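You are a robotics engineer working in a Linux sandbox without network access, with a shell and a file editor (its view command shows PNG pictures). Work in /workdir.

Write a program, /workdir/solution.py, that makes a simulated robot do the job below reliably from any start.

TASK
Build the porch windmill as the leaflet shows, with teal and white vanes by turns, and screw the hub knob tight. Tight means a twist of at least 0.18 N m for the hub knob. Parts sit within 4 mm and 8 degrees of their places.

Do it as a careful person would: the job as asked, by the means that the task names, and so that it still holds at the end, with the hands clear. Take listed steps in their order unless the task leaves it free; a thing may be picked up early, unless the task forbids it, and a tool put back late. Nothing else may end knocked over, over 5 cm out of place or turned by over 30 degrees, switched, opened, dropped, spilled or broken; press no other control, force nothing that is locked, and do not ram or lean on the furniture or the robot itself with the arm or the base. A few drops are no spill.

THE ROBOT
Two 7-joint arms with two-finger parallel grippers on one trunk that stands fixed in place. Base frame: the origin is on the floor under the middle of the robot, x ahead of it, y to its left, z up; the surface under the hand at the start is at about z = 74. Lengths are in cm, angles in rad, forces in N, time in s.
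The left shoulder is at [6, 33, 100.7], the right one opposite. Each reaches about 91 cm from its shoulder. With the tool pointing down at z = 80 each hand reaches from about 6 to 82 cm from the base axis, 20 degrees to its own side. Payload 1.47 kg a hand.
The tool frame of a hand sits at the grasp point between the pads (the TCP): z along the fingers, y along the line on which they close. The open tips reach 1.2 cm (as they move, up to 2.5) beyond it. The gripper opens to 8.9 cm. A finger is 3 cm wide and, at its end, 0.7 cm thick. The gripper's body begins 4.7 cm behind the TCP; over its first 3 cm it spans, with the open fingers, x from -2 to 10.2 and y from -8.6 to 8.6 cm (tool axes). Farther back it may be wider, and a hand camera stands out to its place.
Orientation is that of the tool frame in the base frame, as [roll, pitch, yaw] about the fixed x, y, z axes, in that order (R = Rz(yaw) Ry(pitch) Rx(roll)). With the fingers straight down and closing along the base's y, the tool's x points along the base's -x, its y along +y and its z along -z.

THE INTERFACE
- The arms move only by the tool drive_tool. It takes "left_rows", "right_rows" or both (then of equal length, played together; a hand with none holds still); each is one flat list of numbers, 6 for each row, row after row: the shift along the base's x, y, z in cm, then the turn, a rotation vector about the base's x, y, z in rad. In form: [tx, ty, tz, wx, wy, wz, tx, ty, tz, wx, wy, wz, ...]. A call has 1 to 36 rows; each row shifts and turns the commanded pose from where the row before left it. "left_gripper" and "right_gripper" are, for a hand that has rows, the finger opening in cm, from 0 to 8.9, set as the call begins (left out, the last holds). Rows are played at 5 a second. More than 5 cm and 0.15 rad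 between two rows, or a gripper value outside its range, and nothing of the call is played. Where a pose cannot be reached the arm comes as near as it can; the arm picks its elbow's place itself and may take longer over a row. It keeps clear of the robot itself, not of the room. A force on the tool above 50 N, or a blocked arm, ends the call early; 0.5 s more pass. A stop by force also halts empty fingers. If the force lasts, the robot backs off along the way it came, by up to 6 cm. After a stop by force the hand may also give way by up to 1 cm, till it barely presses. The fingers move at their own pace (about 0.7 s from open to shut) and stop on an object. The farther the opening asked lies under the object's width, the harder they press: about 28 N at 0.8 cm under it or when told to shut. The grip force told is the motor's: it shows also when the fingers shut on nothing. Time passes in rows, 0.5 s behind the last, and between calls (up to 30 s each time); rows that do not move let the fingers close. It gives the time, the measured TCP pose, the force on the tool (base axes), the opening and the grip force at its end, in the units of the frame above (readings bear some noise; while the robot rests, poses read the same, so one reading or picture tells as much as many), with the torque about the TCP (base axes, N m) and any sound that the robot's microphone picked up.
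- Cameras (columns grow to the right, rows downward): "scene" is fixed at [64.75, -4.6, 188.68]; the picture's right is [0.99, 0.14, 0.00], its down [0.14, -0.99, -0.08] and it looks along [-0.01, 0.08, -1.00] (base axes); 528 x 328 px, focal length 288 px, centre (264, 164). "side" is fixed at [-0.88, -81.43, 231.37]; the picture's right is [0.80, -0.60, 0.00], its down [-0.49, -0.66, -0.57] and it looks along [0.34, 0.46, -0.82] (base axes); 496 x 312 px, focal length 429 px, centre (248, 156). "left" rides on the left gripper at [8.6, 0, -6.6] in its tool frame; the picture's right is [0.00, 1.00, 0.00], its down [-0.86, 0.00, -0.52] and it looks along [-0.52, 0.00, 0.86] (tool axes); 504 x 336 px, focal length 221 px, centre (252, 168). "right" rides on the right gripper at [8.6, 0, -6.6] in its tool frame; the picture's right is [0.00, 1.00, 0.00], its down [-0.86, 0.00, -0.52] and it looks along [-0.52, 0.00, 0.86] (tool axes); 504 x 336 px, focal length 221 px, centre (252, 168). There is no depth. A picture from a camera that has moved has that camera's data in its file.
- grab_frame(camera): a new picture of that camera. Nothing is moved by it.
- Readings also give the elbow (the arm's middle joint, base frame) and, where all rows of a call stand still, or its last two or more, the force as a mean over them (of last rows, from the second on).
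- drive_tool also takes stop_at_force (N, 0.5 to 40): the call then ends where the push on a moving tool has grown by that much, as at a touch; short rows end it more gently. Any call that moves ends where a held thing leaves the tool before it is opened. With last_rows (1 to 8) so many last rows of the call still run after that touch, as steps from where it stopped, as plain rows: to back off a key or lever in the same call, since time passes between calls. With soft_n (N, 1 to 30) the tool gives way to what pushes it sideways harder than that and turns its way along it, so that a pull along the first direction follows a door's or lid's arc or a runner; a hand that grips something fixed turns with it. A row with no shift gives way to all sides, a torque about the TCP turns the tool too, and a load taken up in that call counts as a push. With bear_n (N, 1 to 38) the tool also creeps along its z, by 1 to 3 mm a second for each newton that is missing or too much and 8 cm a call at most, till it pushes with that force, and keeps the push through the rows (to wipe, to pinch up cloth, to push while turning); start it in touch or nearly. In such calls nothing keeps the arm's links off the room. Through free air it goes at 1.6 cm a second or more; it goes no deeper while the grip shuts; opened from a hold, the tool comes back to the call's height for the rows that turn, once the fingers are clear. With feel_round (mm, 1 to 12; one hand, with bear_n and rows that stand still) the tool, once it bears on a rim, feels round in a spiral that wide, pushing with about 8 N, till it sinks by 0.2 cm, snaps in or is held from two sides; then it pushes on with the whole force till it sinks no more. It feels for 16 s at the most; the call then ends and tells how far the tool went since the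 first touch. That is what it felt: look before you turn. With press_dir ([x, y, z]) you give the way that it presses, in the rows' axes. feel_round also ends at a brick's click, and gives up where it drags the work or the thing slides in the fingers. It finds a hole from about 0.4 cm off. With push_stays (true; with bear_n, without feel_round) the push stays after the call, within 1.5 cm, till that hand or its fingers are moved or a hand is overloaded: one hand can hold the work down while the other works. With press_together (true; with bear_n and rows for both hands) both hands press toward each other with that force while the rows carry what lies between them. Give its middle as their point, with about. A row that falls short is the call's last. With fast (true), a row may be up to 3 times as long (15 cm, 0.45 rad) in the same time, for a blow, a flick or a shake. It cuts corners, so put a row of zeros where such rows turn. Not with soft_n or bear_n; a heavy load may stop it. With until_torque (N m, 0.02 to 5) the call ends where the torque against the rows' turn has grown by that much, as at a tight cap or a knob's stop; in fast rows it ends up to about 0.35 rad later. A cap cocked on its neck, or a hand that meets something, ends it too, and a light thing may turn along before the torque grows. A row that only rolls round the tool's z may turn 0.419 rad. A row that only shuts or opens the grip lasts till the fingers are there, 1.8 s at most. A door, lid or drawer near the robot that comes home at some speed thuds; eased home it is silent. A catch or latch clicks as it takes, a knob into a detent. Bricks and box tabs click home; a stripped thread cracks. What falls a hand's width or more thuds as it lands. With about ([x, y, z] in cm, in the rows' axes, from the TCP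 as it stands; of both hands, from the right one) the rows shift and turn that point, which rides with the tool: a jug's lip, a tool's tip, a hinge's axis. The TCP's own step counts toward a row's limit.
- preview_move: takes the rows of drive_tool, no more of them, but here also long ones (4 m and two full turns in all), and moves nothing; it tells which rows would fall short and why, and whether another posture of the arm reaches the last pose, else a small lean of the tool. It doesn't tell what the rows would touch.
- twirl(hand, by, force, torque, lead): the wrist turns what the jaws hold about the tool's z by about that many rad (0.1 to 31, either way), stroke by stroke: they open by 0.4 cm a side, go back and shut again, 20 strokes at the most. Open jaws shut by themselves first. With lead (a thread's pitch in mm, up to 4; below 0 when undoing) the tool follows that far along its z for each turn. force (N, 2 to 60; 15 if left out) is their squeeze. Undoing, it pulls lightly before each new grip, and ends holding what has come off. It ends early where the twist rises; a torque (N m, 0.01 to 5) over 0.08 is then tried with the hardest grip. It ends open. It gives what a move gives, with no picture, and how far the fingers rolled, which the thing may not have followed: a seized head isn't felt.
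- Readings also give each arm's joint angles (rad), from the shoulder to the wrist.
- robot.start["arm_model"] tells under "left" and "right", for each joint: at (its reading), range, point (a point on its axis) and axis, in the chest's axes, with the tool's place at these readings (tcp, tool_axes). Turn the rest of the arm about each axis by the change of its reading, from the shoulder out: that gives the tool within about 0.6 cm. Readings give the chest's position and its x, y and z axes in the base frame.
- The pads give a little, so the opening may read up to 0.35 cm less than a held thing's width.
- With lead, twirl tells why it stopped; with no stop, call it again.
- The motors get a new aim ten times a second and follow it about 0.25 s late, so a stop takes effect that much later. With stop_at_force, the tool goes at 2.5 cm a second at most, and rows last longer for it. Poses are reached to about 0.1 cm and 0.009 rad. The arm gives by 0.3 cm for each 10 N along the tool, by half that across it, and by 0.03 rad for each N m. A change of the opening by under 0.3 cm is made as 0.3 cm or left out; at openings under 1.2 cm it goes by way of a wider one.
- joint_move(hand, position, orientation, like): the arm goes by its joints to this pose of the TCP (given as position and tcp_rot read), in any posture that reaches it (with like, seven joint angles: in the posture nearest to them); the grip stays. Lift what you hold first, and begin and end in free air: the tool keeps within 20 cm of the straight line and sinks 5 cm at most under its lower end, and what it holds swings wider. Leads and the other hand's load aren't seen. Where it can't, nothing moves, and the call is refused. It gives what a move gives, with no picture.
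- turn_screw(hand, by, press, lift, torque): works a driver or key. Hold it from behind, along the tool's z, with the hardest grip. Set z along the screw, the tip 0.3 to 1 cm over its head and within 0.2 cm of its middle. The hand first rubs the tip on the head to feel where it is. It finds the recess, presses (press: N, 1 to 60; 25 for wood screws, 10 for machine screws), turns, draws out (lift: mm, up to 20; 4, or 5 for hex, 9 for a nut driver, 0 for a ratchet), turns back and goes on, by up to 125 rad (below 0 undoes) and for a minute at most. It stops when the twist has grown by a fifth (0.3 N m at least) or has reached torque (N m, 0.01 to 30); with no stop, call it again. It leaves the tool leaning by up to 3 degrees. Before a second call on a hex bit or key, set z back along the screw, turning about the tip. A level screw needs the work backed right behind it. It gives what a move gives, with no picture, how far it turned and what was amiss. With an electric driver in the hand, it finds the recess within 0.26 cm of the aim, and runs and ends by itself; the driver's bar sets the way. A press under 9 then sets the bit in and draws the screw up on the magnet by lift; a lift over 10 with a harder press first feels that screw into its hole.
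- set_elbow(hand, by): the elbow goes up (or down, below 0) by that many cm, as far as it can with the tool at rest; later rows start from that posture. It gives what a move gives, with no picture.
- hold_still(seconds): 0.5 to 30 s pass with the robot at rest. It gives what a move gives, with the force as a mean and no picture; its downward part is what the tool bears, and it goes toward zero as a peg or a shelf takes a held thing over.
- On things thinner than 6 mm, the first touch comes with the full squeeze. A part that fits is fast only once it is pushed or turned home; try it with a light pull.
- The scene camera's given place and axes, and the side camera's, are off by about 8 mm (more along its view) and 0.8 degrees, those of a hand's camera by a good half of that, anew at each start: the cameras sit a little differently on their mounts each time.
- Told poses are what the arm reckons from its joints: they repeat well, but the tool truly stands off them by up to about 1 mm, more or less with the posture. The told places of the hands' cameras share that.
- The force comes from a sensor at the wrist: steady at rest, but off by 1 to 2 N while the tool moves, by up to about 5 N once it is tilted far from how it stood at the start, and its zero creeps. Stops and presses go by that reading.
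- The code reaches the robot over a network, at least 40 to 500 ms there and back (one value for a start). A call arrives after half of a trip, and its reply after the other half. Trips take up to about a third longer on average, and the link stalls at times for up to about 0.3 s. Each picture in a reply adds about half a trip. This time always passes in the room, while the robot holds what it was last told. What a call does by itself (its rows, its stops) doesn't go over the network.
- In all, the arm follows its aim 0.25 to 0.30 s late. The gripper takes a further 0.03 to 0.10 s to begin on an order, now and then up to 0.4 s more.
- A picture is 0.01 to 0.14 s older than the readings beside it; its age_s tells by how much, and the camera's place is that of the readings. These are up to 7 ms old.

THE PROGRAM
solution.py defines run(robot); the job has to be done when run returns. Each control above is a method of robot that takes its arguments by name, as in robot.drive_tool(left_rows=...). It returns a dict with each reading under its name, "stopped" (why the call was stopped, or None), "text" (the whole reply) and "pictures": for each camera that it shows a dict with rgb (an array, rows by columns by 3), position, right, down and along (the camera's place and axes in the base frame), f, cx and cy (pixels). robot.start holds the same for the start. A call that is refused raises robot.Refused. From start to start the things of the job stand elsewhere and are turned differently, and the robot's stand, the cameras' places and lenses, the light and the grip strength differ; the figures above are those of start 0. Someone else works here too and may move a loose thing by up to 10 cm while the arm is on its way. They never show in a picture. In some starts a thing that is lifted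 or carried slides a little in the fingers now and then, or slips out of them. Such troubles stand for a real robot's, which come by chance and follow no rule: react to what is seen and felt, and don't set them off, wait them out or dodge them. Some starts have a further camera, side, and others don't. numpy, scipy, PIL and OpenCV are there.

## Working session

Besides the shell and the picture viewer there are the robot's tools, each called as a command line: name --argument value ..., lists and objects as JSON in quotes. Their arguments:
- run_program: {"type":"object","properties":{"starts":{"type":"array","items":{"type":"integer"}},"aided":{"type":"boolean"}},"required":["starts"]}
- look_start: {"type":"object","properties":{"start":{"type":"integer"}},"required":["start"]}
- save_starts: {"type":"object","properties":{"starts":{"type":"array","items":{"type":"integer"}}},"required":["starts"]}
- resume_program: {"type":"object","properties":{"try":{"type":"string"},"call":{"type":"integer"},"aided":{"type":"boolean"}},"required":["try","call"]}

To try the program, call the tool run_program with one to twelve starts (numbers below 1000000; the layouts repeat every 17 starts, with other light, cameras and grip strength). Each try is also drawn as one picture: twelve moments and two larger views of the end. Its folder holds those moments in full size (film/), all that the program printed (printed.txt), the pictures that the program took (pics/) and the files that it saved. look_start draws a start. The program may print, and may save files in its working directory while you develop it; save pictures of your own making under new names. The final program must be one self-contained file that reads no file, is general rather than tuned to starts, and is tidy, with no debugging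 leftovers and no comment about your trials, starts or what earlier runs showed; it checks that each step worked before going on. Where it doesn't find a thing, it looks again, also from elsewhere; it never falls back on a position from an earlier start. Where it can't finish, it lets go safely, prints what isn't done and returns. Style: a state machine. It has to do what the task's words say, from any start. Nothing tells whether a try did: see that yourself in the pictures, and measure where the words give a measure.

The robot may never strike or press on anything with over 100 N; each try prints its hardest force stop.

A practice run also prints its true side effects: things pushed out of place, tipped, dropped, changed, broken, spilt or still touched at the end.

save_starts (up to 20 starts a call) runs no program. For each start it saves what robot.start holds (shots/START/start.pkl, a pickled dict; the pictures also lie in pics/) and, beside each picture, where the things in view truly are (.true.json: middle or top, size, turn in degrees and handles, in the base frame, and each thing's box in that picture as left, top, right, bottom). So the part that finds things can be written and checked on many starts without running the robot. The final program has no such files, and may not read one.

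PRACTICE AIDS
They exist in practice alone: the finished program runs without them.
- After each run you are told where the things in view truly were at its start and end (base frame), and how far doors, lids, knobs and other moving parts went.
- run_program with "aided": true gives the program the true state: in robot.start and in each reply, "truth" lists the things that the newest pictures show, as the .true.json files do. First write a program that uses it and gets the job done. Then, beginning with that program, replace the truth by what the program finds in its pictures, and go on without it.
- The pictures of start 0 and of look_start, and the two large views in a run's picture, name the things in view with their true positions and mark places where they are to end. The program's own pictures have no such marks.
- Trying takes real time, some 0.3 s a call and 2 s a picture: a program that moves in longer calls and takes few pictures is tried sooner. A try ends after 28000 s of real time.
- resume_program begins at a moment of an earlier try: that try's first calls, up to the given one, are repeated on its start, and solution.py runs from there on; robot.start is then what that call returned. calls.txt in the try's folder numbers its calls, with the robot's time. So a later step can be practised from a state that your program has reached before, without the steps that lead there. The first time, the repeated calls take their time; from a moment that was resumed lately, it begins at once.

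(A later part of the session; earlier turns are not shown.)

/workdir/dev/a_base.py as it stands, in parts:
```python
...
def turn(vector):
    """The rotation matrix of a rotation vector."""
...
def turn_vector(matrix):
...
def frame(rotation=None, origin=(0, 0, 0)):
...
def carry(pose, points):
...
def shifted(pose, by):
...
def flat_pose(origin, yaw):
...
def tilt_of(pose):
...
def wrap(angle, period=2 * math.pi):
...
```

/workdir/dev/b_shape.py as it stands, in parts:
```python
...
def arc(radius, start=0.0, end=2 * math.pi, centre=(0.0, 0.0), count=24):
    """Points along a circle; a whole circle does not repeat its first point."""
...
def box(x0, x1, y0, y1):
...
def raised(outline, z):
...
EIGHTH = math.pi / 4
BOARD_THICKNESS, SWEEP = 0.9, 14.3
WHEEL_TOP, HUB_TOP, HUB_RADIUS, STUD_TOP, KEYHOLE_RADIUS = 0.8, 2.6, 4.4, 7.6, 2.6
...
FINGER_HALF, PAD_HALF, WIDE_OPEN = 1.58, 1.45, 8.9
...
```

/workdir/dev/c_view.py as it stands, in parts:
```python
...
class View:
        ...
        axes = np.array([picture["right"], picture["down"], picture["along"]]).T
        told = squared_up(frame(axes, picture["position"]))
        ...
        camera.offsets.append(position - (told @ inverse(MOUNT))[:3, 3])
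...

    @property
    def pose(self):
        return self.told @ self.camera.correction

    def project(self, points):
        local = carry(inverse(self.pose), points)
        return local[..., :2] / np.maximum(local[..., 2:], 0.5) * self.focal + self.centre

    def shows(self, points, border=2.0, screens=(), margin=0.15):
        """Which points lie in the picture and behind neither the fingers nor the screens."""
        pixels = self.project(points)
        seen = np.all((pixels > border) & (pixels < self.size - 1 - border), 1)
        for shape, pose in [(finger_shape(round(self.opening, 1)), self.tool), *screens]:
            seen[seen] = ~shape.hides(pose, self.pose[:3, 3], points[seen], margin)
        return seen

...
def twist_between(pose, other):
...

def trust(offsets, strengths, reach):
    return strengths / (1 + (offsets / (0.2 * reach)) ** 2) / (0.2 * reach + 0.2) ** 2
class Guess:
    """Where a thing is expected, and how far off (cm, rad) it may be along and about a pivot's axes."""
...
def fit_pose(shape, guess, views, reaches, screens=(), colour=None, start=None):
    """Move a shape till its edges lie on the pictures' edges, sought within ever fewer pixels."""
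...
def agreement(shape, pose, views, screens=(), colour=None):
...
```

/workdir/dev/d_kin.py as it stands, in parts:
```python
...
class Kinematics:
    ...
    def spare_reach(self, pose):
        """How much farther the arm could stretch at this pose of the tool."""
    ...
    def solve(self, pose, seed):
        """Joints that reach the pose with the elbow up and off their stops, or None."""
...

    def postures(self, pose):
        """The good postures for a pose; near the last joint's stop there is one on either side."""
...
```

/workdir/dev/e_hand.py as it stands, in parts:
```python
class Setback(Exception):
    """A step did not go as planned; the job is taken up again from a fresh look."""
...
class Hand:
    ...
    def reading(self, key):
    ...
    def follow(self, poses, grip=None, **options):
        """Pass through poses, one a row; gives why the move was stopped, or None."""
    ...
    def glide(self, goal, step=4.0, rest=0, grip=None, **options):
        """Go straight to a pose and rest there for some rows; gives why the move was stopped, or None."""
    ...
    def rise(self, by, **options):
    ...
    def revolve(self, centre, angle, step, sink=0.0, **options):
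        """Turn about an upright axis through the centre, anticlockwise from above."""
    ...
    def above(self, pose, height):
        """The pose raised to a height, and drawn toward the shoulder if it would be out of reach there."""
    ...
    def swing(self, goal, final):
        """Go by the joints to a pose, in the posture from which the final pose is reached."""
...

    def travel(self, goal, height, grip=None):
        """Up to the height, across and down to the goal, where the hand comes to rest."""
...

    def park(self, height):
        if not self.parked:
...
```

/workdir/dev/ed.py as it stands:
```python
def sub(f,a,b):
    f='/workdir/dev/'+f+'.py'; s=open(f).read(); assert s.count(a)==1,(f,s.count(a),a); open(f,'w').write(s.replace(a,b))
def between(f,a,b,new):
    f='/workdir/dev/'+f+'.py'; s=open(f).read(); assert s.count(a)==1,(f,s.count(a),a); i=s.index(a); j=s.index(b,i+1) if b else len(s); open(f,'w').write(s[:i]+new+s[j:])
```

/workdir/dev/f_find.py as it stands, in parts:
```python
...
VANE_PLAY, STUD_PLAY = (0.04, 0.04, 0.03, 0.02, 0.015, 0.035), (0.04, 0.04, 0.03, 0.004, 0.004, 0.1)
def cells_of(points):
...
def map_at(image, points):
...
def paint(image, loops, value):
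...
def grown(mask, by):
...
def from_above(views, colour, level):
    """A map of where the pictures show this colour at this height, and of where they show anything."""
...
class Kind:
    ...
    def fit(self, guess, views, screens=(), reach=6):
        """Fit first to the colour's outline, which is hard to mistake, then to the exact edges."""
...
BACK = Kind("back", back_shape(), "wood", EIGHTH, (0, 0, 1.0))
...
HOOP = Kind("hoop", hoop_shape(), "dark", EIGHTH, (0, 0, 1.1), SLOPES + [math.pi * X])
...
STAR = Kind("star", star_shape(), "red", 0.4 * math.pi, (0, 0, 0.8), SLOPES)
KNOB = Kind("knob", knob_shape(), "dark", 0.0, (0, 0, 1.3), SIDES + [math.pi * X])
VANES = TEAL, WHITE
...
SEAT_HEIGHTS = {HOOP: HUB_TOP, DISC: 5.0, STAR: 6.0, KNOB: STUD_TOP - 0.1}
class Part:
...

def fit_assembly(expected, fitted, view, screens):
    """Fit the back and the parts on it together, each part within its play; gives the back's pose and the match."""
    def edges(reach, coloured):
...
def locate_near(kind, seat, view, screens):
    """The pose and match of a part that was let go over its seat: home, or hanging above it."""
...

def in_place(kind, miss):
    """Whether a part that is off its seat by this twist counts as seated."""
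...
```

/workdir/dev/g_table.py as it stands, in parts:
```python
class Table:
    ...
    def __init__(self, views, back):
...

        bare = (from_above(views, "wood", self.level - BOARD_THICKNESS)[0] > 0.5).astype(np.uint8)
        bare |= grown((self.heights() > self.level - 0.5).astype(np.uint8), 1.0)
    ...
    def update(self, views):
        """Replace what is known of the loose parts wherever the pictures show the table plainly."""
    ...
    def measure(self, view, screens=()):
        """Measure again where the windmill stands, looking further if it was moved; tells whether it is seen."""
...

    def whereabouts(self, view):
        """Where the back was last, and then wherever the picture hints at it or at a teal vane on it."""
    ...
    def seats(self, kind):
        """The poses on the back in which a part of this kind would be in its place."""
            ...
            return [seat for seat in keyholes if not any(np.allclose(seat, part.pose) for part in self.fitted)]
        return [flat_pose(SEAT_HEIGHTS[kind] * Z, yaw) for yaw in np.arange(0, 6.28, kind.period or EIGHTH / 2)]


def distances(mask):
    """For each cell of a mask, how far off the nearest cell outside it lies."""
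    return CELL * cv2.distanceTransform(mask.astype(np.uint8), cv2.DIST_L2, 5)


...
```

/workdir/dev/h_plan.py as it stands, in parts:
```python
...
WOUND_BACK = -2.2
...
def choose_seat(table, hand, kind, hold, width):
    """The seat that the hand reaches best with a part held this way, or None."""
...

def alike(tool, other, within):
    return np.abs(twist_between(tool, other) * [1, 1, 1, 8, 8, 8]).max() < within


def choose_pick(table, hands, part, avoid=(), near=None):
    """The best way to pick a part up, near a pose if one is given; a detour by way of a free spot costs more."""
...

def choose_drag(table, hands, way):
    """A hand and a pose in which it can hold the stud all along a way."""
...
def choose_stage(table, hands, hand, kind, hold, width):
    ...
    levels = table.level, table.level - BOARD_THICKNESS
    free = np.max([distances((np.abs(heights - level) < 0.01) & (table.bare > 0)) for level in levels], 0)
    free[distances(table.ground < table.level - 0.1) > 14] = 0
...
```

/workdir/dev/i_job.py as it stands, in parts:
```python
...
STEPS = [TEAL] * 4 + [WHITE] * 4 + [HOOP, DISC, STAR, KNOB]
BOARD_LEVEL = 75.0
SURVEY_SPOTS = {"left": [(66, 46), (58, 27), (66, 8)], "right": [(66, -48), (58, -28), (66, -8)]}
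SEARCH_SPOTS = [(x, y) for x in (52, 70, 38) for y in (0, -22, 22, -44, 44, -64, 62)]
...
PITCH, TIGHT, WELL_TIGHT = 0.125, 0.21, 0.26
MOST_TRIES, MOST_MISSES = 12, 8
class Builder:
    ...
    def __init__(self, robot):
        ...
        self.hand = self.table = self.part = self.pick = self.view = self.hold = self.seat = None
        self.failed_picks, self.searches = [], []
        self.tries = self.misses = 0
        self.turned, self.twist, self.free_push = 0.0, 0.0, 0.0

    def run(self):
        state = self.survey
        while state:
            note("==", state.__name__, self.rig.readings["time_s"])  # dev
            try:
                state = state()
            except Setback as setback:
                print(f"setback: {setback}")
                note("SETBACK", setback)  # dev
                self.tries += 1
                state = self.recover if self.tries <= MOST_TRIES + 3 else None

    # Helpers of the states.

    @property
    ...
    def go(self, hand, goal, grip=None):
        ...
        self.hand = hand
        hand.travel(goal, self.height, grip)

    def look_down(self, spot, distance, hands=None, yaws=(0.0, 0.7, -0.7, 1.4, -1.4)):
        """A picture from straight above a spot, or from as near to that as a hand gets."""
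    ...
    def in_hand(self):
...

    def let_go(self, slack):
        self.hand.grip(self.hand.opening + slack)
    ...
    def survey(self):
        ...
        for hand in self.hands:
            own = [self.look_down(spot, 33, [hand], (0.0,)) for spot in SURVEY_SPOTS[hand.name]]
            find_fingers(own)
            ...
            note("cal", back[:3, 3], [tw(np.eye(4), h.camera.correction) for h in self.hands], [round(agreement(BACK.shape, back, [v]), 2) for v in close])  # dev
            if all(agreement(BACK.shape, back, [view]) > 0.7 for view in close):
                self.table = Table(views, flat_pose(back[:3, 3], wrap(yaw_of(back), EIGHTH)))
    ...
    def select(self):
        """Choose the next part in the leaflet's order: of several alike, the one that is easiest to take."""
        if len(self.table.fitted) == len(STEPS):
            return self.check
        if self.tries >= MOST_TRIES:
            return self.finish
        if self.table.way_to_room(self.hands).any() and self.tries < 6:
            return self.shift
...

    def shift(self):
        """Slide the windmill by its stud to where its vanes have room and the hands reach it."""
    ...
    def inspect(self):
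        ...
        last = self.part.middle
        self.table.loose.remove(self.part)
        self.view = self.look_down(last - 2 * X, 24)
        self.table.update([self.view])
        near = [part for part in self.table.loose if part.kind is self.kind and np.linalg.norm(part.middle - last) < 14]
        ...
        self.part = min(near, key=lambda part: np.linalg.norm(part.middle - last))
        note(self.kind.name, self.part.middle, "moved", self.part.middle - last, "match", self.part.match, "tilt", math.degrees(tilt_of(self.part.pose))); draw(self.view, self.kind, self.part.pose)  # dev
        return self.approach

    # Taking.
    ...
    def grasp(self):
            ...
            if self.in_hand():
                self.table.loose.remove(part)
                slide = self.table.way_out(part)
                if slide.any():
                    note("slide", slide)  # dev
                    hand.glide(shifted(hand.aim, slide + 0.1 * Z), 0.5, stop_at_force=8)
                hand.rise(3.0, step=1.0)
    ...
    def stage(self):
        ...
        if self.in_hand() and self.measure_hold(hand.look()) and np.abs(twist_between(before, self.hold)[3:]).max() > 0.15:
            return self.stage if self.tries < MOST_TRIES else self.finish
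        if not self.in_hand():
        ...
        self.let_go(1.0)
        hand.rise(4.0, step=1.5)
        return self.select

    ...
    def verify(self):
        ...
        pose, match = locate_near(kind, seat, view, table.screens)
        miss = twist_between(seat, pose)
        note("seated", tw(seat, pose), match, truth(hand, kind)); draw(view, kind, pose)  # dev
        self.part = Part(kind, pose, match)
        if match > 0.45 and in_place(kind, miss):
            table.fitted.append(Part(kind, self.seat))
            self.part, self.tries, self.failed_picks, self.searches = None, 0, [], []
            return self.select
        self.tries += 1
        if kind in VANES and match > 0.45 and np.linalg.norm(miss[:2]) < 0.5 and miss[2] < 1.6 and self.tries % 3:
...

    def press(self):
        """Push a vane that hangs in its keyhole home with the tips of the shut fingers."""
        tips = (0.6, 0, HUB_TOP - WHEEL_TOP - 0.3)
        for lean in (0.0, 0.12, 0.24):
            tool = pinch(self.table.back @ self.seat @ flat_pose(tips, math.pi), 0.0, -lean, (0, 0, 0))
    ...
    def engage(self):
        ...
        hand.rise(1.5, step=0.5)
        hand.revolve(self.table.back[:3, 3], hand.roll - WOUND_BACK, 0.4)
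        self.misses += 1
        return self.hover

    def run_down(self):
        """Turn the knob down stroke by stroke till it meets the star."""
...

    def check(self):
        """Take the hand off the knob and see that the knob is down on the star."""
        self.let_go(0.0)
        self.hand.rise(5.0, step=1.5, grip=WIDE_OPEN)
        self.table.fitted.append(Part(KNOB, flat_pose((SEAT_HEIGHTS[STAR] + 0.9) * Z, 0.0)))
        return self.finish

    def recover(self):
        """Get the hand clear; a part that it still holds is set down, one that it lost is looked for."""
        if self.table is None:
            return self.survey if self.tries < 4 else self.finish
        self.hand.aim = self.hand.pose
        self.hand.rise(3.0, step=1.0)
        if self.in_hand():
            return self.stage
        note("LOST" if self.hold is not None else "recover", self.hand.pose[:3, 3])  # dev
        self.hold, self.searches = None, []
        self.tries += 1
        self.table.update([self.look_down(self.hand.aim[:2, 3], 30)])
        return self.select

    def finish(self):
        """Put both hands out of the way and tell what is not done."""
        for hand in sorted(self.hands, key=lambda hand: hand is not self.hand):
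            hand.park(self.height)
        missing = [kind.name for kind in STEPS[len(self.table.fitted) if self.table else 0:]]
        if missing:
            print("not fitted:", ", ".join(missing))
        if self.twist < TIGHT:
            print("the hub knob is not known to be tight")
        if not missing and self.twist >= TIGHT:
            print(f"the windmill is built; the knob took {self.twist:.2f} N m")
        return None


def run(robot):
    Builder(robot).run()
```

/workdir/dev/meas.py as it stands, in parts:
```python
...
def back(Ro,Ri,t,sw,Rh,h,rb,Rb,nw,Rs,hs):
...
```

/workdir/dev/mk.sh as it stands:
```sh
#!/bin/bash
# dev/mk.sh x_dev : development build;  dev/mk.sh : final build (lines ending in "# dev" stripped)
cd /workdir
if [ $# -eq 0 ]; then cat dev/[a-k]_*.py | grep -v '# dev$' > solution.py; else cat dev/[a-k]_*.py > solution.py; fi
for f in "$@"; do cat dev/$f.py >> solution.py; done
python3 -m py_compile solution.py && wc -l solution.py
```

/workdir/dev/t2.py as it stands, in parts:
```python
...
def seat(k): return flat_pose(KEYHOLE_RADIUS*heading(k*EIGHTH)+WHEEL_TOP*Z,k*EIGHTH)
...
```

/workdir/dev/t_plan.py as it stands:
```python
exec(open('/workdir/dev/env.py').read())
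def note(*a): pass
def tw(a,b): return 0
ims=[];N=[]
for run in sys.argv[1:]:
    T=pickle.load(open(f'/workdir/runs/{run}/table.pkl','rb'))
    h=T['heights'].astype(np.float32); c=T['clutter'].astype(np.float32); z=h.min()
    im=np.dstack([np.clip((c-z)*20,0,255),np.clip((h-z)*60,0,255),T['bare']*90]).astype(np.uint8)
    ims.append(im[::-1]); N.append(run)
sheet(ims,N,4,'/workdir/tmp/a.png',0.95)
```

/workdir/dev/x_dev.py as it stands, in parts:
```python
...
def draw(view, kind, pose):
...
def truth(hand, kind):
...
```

```bash
cd /workdir
cat > tmp/e1.py <<'E'
exec(open('/workdir/dev/ed.py').read())
# kinematics
sub('d_kin','''    def postures(self, pose):''','''    def passes(self, poses, joints):
        """Whether the arm gets through the poses from these joints, its last joint well off the stops."""
        for pose in poses:
            joints = self.solve(pose, joints) if self.spare_reach(pose) > 0.15 else None
            if joints is None or abs(joints[6]) > 2.8:
                return False
        return True

    def postures(self, pose):''')
between('e_hand','    def travel(self','    def park(self','''    def travel(self, goal, height, grip=None, way=None):
        """Along a way, or else up to the height and across; then down to the goal, where the hand comes to rest."""
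        self.parked = False
        if way:
            stopped = self.glide(way[0], 2.0) or self.follow(way[1:])
        else:
            stopped = self.aim[2, 3] < height - 1 and self.glide(self.above(self.aim, height))
            stopped = stopped or self.swing(self.above(goal, height), goal)
        stopped = stopped or self.glide(goal, 3.0, 2, grip)
        miss = twist_between(goal, self.pose)
        if stopped or np.linalg.norm(miss[:3]) > 0.6 or np.linalg.norm(miss[3:]) > 0.04:
            raise Setback(f"the {self.name} hand did not get to its goal: {stopped or 'it fell short'}")

''')
sub('f_find','''def fit_assembly(''','''def stands_still(pose, view):
    """Whether a picture shows the bare back at this pose, as nearly as the arms know their places."""
    seen = fit_pose(BACK.shape, Guess(pose, (0.1, 0.1, 0.1, 0.001, 0.001, 0.005)), [view], (3, 2, 2))
    return alike(pose, seen, 0.3) and agreement(BACK.shape, seen, [view]) > 0.6


def fit_assembly(''')
s='''def alike(tool, other, within):
    return np.abs(twist_between(tool, other) * [1, 1, 1, 8, 8, 8]).max() < within


'''
sub('h_plan',s,'')
sub('c_view','def trust(',s.replace('tool','pose')+'def trust(')
sub('h_plan','def choose_drag(','''def low_way(table, hand, goal, load):
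    """Poses that take the gripper and a load straight to a goal, low over what lies between; or None."""
    tops = np.maximum(table.heights(), table.clutter).clip(table.level + 2.5, None)
    paint(tops, [cells_of(arc(BACK.size, centre=table.back[:2, 3]))], table.level + STUD_TOP)
    tops = grown(tops, 2.0)
    points = np.r_[load, raised(box(-2.2, 10.4, -6, 6), -4.6), raised(box(-1.7, 1.7, -4, 4), 2.0)]
    start, shift = hand.aim, (goal - hand.aim)[:3, 3]
    short = wrap(math.atan2(goal[1, 1], goal[0, 1]) - math.atan2(start[1, 1], start[0, 1]))
    for spin in (short, short - math.copysign(2 * math.pi, short)):
        tilt = turn_vector((turn(spin * Z) @ start[:3, :3]).T @ goal[:3, :3])
        steps = np.arange(2 + int(max(np.linalg.norm(shift) / 2.5, (abs(spin) + np.linalg.norm(tilt)) / 0.13)))
        poses = [frame(turn(part * spin * Z) @ start[:3, :3] @ turn(part * tilt), (start[:3, 3] + part * shift) * [1, 1, 0])
                 for part in steps / steps[-1]]
        needed = [1.5 + np.max(map_at(tops, passing) - passing[:, 2]) for passing in (carry(pose, points) for pose in poses)]
        heights = np.max(needed - 2.0 * (np.abs(steps[:, None] - steps) - 2).clip(0), 1)
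        way = [shifted(pose, height * Z) for pose, height in zip(poses, heights)]
        if heights.max() < table.safe_height + 3 and hand.kinematics.passes(way, hand.reading("joint angles")):
            return way
    return None


def choose_drag(''')
sub('g_table','''    def whereabouts(self''','''    def shows_in_place(self, view):
        """For each part on the back, how well the picture shows it there."""
        built = self.built
        return [part.kind.match(part.kind.fit(Guess(part.pose, STUD_PLAY), [view], others, 3), [view], others)
                for part in built[1:] for others in [[other.screen for other in built if other is not part]]]

    def whereabouts(self''')
sub('g_table','''def distances(mask):''','''def distances(mask):''')
sub('g_table','''        return [flat_pose(SEAT_HEIGHTS[kind] * Z, yaw) for yaw in np.arange(0, 6.28, kind.period or EIGHTH / 2)]
''','''        return [flat_pose(SEAT_HEIGHTS[kind] * Z, yaw) for yaw in np.arange(0, 6.28, kind.period or EIGHTH / 2)]

    def nearest_seat(self, part):
        """The free seat that a part is nearest to, and the twist by which it is off that seat."""
        misses = [(seat, twist_between(self.back @ seat, part.pose)) for seat in self.seats(part.kind)]
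        return min(misses, key=lambda option: np.linalg.norm(option[1][[0, 1, 5]]))
''')
J='i_job'
sub(J,'''SURVEY_SPOTS = {"left": [(66, 46), (58, 27), (66, 8)], "right": [(66, -48), (58, -28), (66, -8)]}''','''SURVEY_SPOTS = [(66, 48), (46, 42), (58, 26), (66, 8)]''')
between(J,'    def run(self):','    # Helpers','''    def run(self):
        state = self.survey
        while state:
            note("==", state.__name__, self.rig.readings["time_s"])  # dev
            try:
                state = state()
            except Setback as setback:
                print(f"setback: {setback}")
                note("SETBACK", setback)  # dev
                self.tries += 1
                endings = {self.give_up: self.withdraw, self.withdraw: self.report}
                state = endings.get(state, self.recover if self.tries < MOST_TRIES else self.give_up)

''')
between(J,'    @property\n    def kind(self):','    @property\n    def height','''    @property
    def missing(self):
        """The kinds of the parts still to be fitted, in the leaflet's order."""
        steps = list(STEPS)
        for part in self.table.fitted if self.table else ():
            steps.remove(part.kind)
        return steps

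    @property
    def kind(self):
        return self.missing[0]

''')
sub(J,'''        hand.travel(goal, self.height, grip)
''','''        load = None if self.hold is None else carry(self.hold, self.kind.shape.edges[::8, 0])
        way = None if load is None else low_way(self.table, hand, goal, load)
        if load is not None: note("way", way and np.round([p[2, 3] for p in way[::3]], 1))  # dev
        hand.travel(goal, self.height, grip, way)
''')
sub(J,'''            own = [self.look_down(spot, 33, [hand], (0.0,)) for spot in SURVEY_SPOTS[hand.name]]''','''            own = [self.look_down((x, y * hand.side), 33, [hand], (0.0,)) for x, y in SURVEY_SPOTS]''')
sub(J,'''            if all(agreement(BACK.shape, back, [view]) > 0.7 for view in close):''','''            if all(stands_still(back, view) for view in [own[-1], *close]):''')
sub(J,'''        if len(self.table.fitted) == len(STEPS):
            return self.check
        if self.tries >= MOST_TRIES:
            return self.finish
''','''        if self.tries >= MOST_TRIES:
            return self.give_up
''')
sub(J,'''math.degrees(tilt_of(self.part.pose))); draw(self.view, self.kind, self.part.pose)  # dev
        return self.approach
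''','''math.degrees(tilt_of(self.part.pose))); draw(self.view, self.kind, self.part.pose)  # dev
        return self.settle() or self.approach
''')
sub(J,'''    def let_go(self, slack):''','''    def settle(self):
        """The state that follows where the chosen part lies in its place or hangs in its keyhole, else None."""
        table, part = self.table, self.part
        self.seat, miss = table.nearest_seat(part)
        if part.kind is not KNOB and in_place(part.kind, miss):
            table.loose = [other for other in table.loose if other is not part]
            table.fitted.append(Part(part.kind, self.seat))
            self.part, self.tries, self.failed_picks, self.searches = None, 0, [], []
            return self.review if self.kind is HOOP else self.select
        if part.kind in VANES and np.linalg.norm(miss[:2]) < 0.5 and miss[2] < 1.6 and self.tries % 4 < 3:
            return self.press
        return None

    def let_go(self, slack):''')
sub(J,'''    def shift(self):''','''    def review(self):
        """Look down on the windmill: where it stands, what lies round it, and that no vane has left it."""
        table = self.table
        view = self.look_down(table.back[:3, 3], 28)
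        if not table.measure(view):
            raise Setback("the windmill is not seen where it stood")
        note("review", np.array(table.shows_in_place(view)))  # dev
        if HOOP in self.missing:
            table.fitted = [part for part, match in zip(table.fitted, table.shows_in_place(view)) if match > 0.25]
        table.update([view])
        return self.select

    def shift(self):''')
sub(J,'''                self.table.loose.remove(part)
                slide =''','''                self.table.loose.remove(part)
                if part.kind is KNOB and np.linalg.norm((part.middle - self.table.back[:3, 3])[:2]) < 0.4:
                    self.free_push = hand.push
                    return self.engage
                slide =''')
sub(J,'''            return self.stage if self.tries < MOST_TRIES else self.finish''','''            return self.stage if self.tries < MOST_TRIES else self.give_up''')
sub(J,'''        hand.rise(4.0, step=1.5)
        return self.select''','''        hand.rise(4.0, step=1.5)
        return self.review''')
between(J,'''        miss = twist_between(seat, pose)
        note("seated"''','    def press(self)','''        note("seated", tw(seat, pose), match, truth(hand, kind)); draw(view, kind, pose)  # dev
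        self.tries += 1
        self.part = Part(kind, pose, match)
        table.loose.append(self.part)
        return match > 0.45 and self.settle() or self.review

''')
sub(J,'''        tips = (0.6, 0, HUB_TOP - WHEEL_TOP - 0.3)
''','''        self.table.loose.remove(self.part)
        tips = (0.6, 0, HUB_TOP - WHEEL_TOP - 0.3)
''')
sub(J,'''        hand.revolve(self.table.back[:3, 3], hand.roll - WOUND_BACK, 0.4)
        self.misses += 1
        return self.hover
''','''        hand.revolve(self.table.back[:3, 3], hand.roll - WOUND_BACK, 0.4)
        self.turned, self.misses = 0.0, self.misses + 1
        self.seat = choose_seat(self.table, hand, KNOB, self.hold, self.pick.width)
        return self.stage if self.seat is None else self.hover
''')
between(J,'    def check(self):','def run(robot):','''    def check(self):
        """Take the hand off the knob, and see from above that the knob and the star are in their places."""
        hand, table = self.hand, self.table
        self.let_go(0.5)
        hand.rise(5.0, step=1.5, grip=WIDE_OPEN)
        star, knob = table.fitted[-1], Part(KNOB, flat_pose((SEAT_HEIGHTS[STAR] + 0.9) * Z, 0.0))
        view = self.look_down(table.back[:3, 3] + 4 * X, 24, [hand])
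        table.measure(view, [(KNOB.shape, table.back @ knob.pose)])
        for part, others in ((star, [(KNOB.shape, table.back @ knob.pose)]), (knob, [])):
            pose, match = locate_near(part.kind, table.back @ part.pose, view, others)
            note("check", tw(table.back @ part.pose, pose), match); draw(view, part.kind, pose)  # dev
            if match < 0.4 or not in_place(part.kind, twist_between(table.back @ part.pose, pose), 1.5):
                self.doubts.append(f"the {part.kind.name} is not seen in its place")
        table.fitted.append(knob)
        return self.withdraw

    def recover(self):
        """Get the hand clear; a part that it still holds is set down, one that it lost is looked for."""
        if self.table is None:
            return self.survey if self.tries < 4 else self.withdraw
        self.hand.aim = self.hand.pose
        if self.turned:
            self.let_go(1.3)
        self.hand.rise(3.0, step=1.0)
        if self.in_hand():
            return self.stage
        note("LOST" if self.hold is not None else "recover", self.hand.pose[:3, 3])  # dev
        self.hold, self.turned, self.searches = None, 0.0, []
        self.tries += 1
        self.table.update([self.look_down(self.hand.aim[:2, 3], 30)])
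        return self.review

    def give_up(self):
        """Lower a part that is still held till it touches, and let it go there."""
        if self.in_hand():
            self.hand.aim = self.hand.pose
            self.hand.rise(self.table.level - self.hand.aim[2, 3], step=0.5, stop_at_force=4)
            self.let_go(1.3)
        return self.withdraw

    def withdraw(self):
        """Put both hands out of the way."""
        for hand in sorted(self.hands, key=lambda hand: hand is not self.hand):
            hand.park(self.height)
        return self.report

    def report(self):
        """Tell what is done and what is not."""
        if self.missing:
            self.doubts.append("not fitted: " + ", ".join(kind.name for kind in self.missing))
        if self.twist < TIGHT:
            self.doubts.append("the hub knob is not known to be tight")
        print("; ".join(self.doubts) or f"the windmill is built; the knob took {self.twist:.2f} N m")
        return None


''')
sub(J,'self.failed_picks, self.searches = [], []\n        self.tries','self.failed_picks, self.searches, self.doubts = [], [], []\n        self.tries')
between('f_find','def in_place(kind, miss):',None,'''def in_place(kind, miss, lenience=1.0):
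    """Whether a part that is off its seat by this twist counts as seated."""
    turned = abs(wrap(miss[5], kind.period)) if kind.period else 0.0
    errors = np.array([np.linalg.norm(miss[:2]), miss[2], np.linalg.norm(miss[3:5]), turned])
    return bool(np.all(errors < lenience * np.array([0.3, 0.25, 0.08, 0.09])))
''')
E
python3 tmp/e1.py && dev/mk.sh x_dev && python3 dev/t_plan.py 018_start3 018_start7 018_start11 015_start1
```

```text
1914 solution.py
```

View /workdir/tmp/a.png

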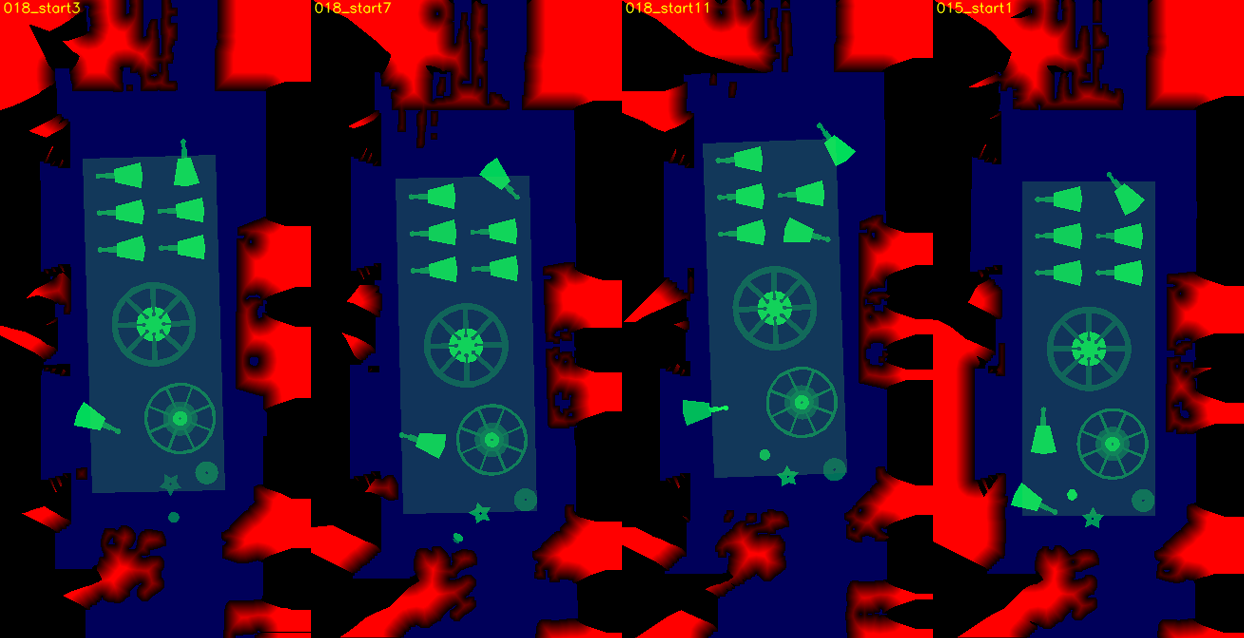

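```bash
cd /workdir && cat > tmp/e2.py <<'E'
exec(open('/workdir/dev/ed.py').read())
between('g_table','        bare = (from_above(views, "wood"','    @property\n    def built','''        known = grown((self.heights() > self.level - 0.5).astype(np.uint8), 1.0)
        wood = from_above(views, "wood", self.level - BOARD_THICKNESS)[0] > 0.5
        strange = cv2.morphologyEx((seen & ~wood & (known == 0)).astype(np.uint8), cv2.MORPH_OPEN, np.ones((7, 7)))
        strange = cv2.morphologyEx(strange, cv2.MORPH_CLOSE, np.ones((41, 41))) > known
        self.bare = seen & ~strange | (known > 0)
        to_bare = distances(~self.bare)
        self.clutter = self.ground + np.where(distances(~strange) < to_bare, np.minimum(2.5 * to_bare, 27), 0)

''')
sub('h_plan','& (table.bare > 0))','& table.bare)')
E
python3 tmp/e2.py && dev/mk.sh x_dev
```

```text
1916 solution.py
```

run_program --starts '[38,49,50,47]'

```text
start 38: the program ran to its end; ended at 315 s after 179 calls; force stops 0; side effects: none; picture: runs/019_start38/film.png
truly, at the start (base frame, cm): windmill back middle [68.0, -8.0, 78.7], turned -90.0 degrees; windmill vane middle [60.0, 12.0, 76.3], turned 0.0 degrees; windmill vane middle [76.0, 12.0, 76.3], turned 0.0 degrees; windmill vane middle [60.0, 21.7, 76.3], turned 0.0 degrees; windmill vane middle [82.6, 21.8, 76.3], turned -164.0 degrees; windmill vane middle [60.0, 31.4, 76.3], turned 0.0 degrees; windmill vane middle [76.0, 31.4, 76.3], turned 0.0 degrees; windmill vane middle [56.0, -29.5, 76.3], turned -90.0 degrees; windmill vane middle [56.0, -44.5, 76.3], turned -90.0 degrees; spoked hoop middle [74.2, -33.0, 76.1], turned -90.0 degrees; hub disc middle [81.2, -50.5, 75.4], turned 56.0 degrees; barn star middle [71.1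, -52.3, 75.3], turned -89.0 degrees; hub knob middle [64.0, -51.6, 76.0], turned -64.0 degrees; project board middle [68.0, -8.0, 74.4], turned -90.0 degrees
truly, at the end (base frame, cm): windmill back middle [68.0, -8.0, 78.7], turned -90.0 degrees; windmill vane middle [59.9, -8.0, 77.1], turned -180.0 degrees; windmill vane middle [76.0, 12.0, 76.3], turned 0.0 degrees; windmill vane middle [60.0, 21.7, 76.3], turned 0.0 degrees; windmill vane middle [82.5, 21.7, 76.3], turned -164.0 degrees; windmill vane middle [67.9, 0.1, 77.1], turned 90.0 degrees; windmill vane middle [43.6, 14.8, 75.4], turned -150.0 degrees; windmill vane middle [56.0, -29.5, 76.3], turned -90.0 degrees; windmill vane middle [56.0, -44.5, 76.3], turned -90.0 degrees; spoked hoop middle [74.2, -33.0, 76.1], turned -90.0 degrees; hub disc middle [81.2, -50.5, 75.4], turned 56.0 degrees; barn star middle [71.1, -52.3, 75.3], turned -88.0 degrees; hub knob middle [64.0, -51.6, 76.0], turned -64.0 degrees; yellow t-shirt middle [61.7, -67.9, 77.4], its own corners (two of the hem, then the upper outer ends) [[71.4, -64.7, 74.3], [62.2, -64.4, 74.1], [54.8, -60.7, 74.4], [65.1, -77.4, 74.1]], the middle of its top edge [52.2, -72.0, 75.1], 23% lying open
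setback: joint_move was refused: it found no way there; nothing moved
setback: joint_move was refused: it found no way there; nothing moved
setback: joint_move was refused: it found no way there; nothing moved
setback: joint_move was refused: it found no way there; nothing moved
setback: joint_move was refused: it found no way there; nothing moved
setback: joint_move was refused: it found no way there; nothing moved
not fitted: teal vane, teal vane, white vane, white vane, white vane, white vane, hoop, disc, star, knob; the hub knob is not known to be tight

start 49: the program ran to its end; ended at 860 s after 535 calls; force stops 0; side effects: none; picture: runs/019_start49/film.png
truly, at the start (base frame, cm): windmill back middle [63.0, 7.0, 78.7], turned -90.0 degrees; windmill vane middle [55.0, 27.0, 76.3], turned 0.0 degrees; windmill vane middle [71.0, 27.0, 76.3], turned 0.0 degrees; windmill vane middle [55.0, 36.7, 76.3], turned 0.0 degrees; windmill vane middle [71.0, 36.7, 76.3], turned 0.0 degrees; windmill vane middle [55.0, 46.4, 76.3], turned 0.0 degrees; windmill vane middle [74.9, 52.1, 76.1], turned 76.0 degrees; windmill vane middle [50.5, -18.8, 76.3], turned -25.0 degrees; windmill vane middle [45.6, -33.4, 76.3], turned -15.0 degrees; spoked hoop middle [69.2, -18.0, 76.1], turned -90.0 degrees; hub disc middle [81.4, -35.9, 75.2], turned 60.0 degrees; barn star middle [66.8, -32.8, 75.3], turned -90.0 degrees; hub knob middle [59.0, -31.5, 76.0], turned -90.0 degrees; project board middle [63.0, 7.0, 74.4], turned -90.0 degrees
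truly, at the end (base frame, cm): windmill back middle [63.0, 6.9, 78.7], turned -90.0 degrees; windmill vane middle [63.0, -1.2, 77.1], turned -89.0 degrees; windmill vane middle [57.3, 1.2, 77.1], turned -135.0 degrees; windmill vane middle [68.5, 12.7, 77.1], turned 47.0 degrees; windmill vane middle [62.9, 15.0, 77.1], turned 91.0 degrees; windmill vane middle [71.0, 6.9, 77.1], turned 0.0 degrees; windmill vane middle [54.8, 6.8, 77.1], turned -178.0 degrees; windmill vane middle [68.6, 1.1, 77.1], turned -46.0 degrees; windmill vane middle [57.2, 12.6, 77.1], turned 136.0 degrees; spoked hoop middle [62.9, 6.9, 78.7], turned -135.0 degrees; hub disc middle [62.9, 6.9, 80.4], turned -145.0 degrees; barn star middle [63.0, 7.2, 81.3], turned -19.0 degrees; hub knob middle [63.0, 6.9, 82.9], turned -139.0 degrees; yellow t-shirt middle [56.7, -52.9, 77.4], its own corners (two of the hem, then the upper outer ends) [[66.4, -49.7, 74.3], [57.1, -49.4, 74.1], [49.8, -45.7, 74.4], [60.1, -62.4, 74.1]], the middle of its top edge [47.2, -57.0, 75.1], 23% lying open
setback: the right hand did not get to its goal: stopped (right hand): the held thing left the tool; the commanded pose is now the measured one
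the windmill is built; the knob took 0.26 N m

start 50: the program ran to its end; ended at 975 s after 662 calls; force stops 0; side effects: none; picture: runs/019_start50/film.png
truly, at the start (base frame, cm): windmill back middle [62.7, 2.7, 78.7], turned -90.0 degrees; windmill vane middle [54.6, 22.7, 76.3], turned 0.0 degrees; windmill vane middle [70.6, 22.8, 76.3], turned 0.0 degrees; windmill vane middle [54.5, 32.4, 76.3], turned 0.0 degrees; windmill vane middle [70.5, 32.5, 76.3], turned 0.0 degrees; windmill vane middle [54.5, 42.1, 76.3], turned 0.0 degrees; windmill vane middle [70.5, 42.2, 76.3], turned 0.0 degrees; windmill vane middle [49.3, -22.2, 76.3], turned 2.0 degrees; windmill vane middle [42.9, -34.5, 75.7], turned 121.0 degrees; spoked hoop middle [69.0, -22.2, 76.1], turned -90.0 degrees; hub disc middle [75.4, -41.1, 75.4], turned 42.0 degrees; barn star middle [65.6, -41.4, 75.3], turned -25.0 degrees; hub knob middle [58.8, -35.8, 76.0], turned -90.0 degrees; project board middle [62.7, 2.7, 74.4], turned -90.0 degrees
truly, at the end (base frame, cm): windmill back middle [62.7, 2.8, 78.7], turned -91.0 degrees; windmill vane middle [62.8, 10.9, 77.1], turned 89.0 degrees; windmill vane middle [56.7, -2.9, 77.1], turned -137.0 degrees; windmill vane middle [68.5, 8.4, 77.1], turned 44.0 degrees; windmill vane middle [54.5, 2.9, 77.1], turned 179.0 degrees; windmill vane middle [70.8, 2.6, 77.1], turned -1.0 degrees; windmill vane middle [62.4, -5.4, 77.1], turned -92.0 degrees; windmill vane middle [68.2, -3.1, 77.1], turned -47.0 degrees; windmill vane middle [57.0, 8.5, 77.1], turned 135.0 degrees; spoked hoop middle [62.7, 2.7, 78.7], turned -136.0 degrees; hub disc middle [62.7, 2.8, 80.4], turned 175.0 degrees; barn star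 middle [62.5, 3.0, 81.3], turned 50.0 degrees; hub knob middle [62.7, 2.8, 82.9], turned -146.0 degrees; yellow t-shirt middle [56.7, -57.9, 77.4], its own corners (two of the hem, then the upper outer ends) [[66.4, -54.7, 74.3], [57.1, -54.4, 74.1], [49.8, -50.7, 74.4], [60.1, -67.5, 74.1]], the middle of its top edge [47.2, -62.0, 75.1], 23% lying open
the windmill is built; the knob took 0.26 N m

start 47: the program ran to its end; ended at 991 s after 644 calls; force stops 0; side effects: none; picture: runs/019_start47/film.png
truly, at the start (base frame, cm): windmill back middle [68.4, -7.7, 78.7], turned -90.0 degrees; windmill vane middle [60.4, 12.3, 76.3], turned 0.0 degrees; windmill vane middle [76.4, 12.3, 76.3], turned 0.0 degrees; windmill vane middle [60.5, 22.0, 76.3], turned 0.0 degrees; windmill vane middle [76.5, 22.0, 76.3], turned 0.0 degrees; windmill vane middle [53.4, 38.0, 75.5], turned -2.0 degrees; windmill vane middle [76.5, 31.7, 76.3], turned 0.0 degrees; windmill vane middle [56.3, -29.2, 76.3], turned -90.0 degrees; windmill vane middle [52.8, -42.5, 76.3], turned -34.0 degrees; spoked hoop middle [74.5, -32.7, 76.1], turned -90.0 degrees; hub disc middle [84.0, -52.7, 75.2], turned 71.0 degrees; barn star middle [72.0, -47.5, 75.3], turned -90.0 degrees; hub knob middle [63.4, -48.2, 76.0], turned -2.0 degrees; yellow t-shirt middle [61.7, -67.9, 77.4], its own corners (two of the hem, then the upper outer ends) [[71.4, -64.7, 74.3], [62.2, -64.4, 74.1], [54.8, -60.7, 74.4], [65.1, -77.4, 74.1]], the middle of its top edge [52.2, -72.0, 75.1], 23% lying open
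truly, at the end (base frame, cm): windmill back middle [68.2, -7.6, 78.7], turned -90.0 degrees; windmill vane middle [68.2, 0.5, 77.1], turned 90.0 degrees; windmill vane middle [62.5, -1.8, 77.1], turned 135.0 degrees; windmill vane middle [74.0, -1.9, 77.1], turned 45.0 degrees; windmill vane middle [60.1, -7.4, 77.1], turned 178.0 degrees; windmill vane middle [67.9, -15.7, 77.1], turned -93.0 degrees; windmill vane middle [76.3, -7.5, 77.1], turned 2.0 degrees; windmill vane middle [73.9, -13.5, 77.1], turned -46.0 degrees; windmill vane middle [62.3, -13.2, 77.1], turned -138.0 degrees; spoked hoop middle [68.2, -7.6, 78.7], turned 180.0 degrees; hub disc middle [68.2, -7.6, 80.4], turned 100.0 degrees; barn star middle [68.3, -7.3, 81.3], turned -20.0 degrees; hub knob middle [68.2, -7.6, 82.9], turned -77.0 degrees; yellow t-shirt middle [61.7, -67.9, 77.4], its own corners (two of the hem, then the upper outer ends) [[71.4, -64.7, 74.3], [62.2, -64.4, 74.1], [54.8, -60.7, 74.4], [65.1, -77.4, 74.1]], the middle of its top edge [52.2, -72.0, 75.1], 23% lying open
the windmill is built; the knob took 0.28 N m
```

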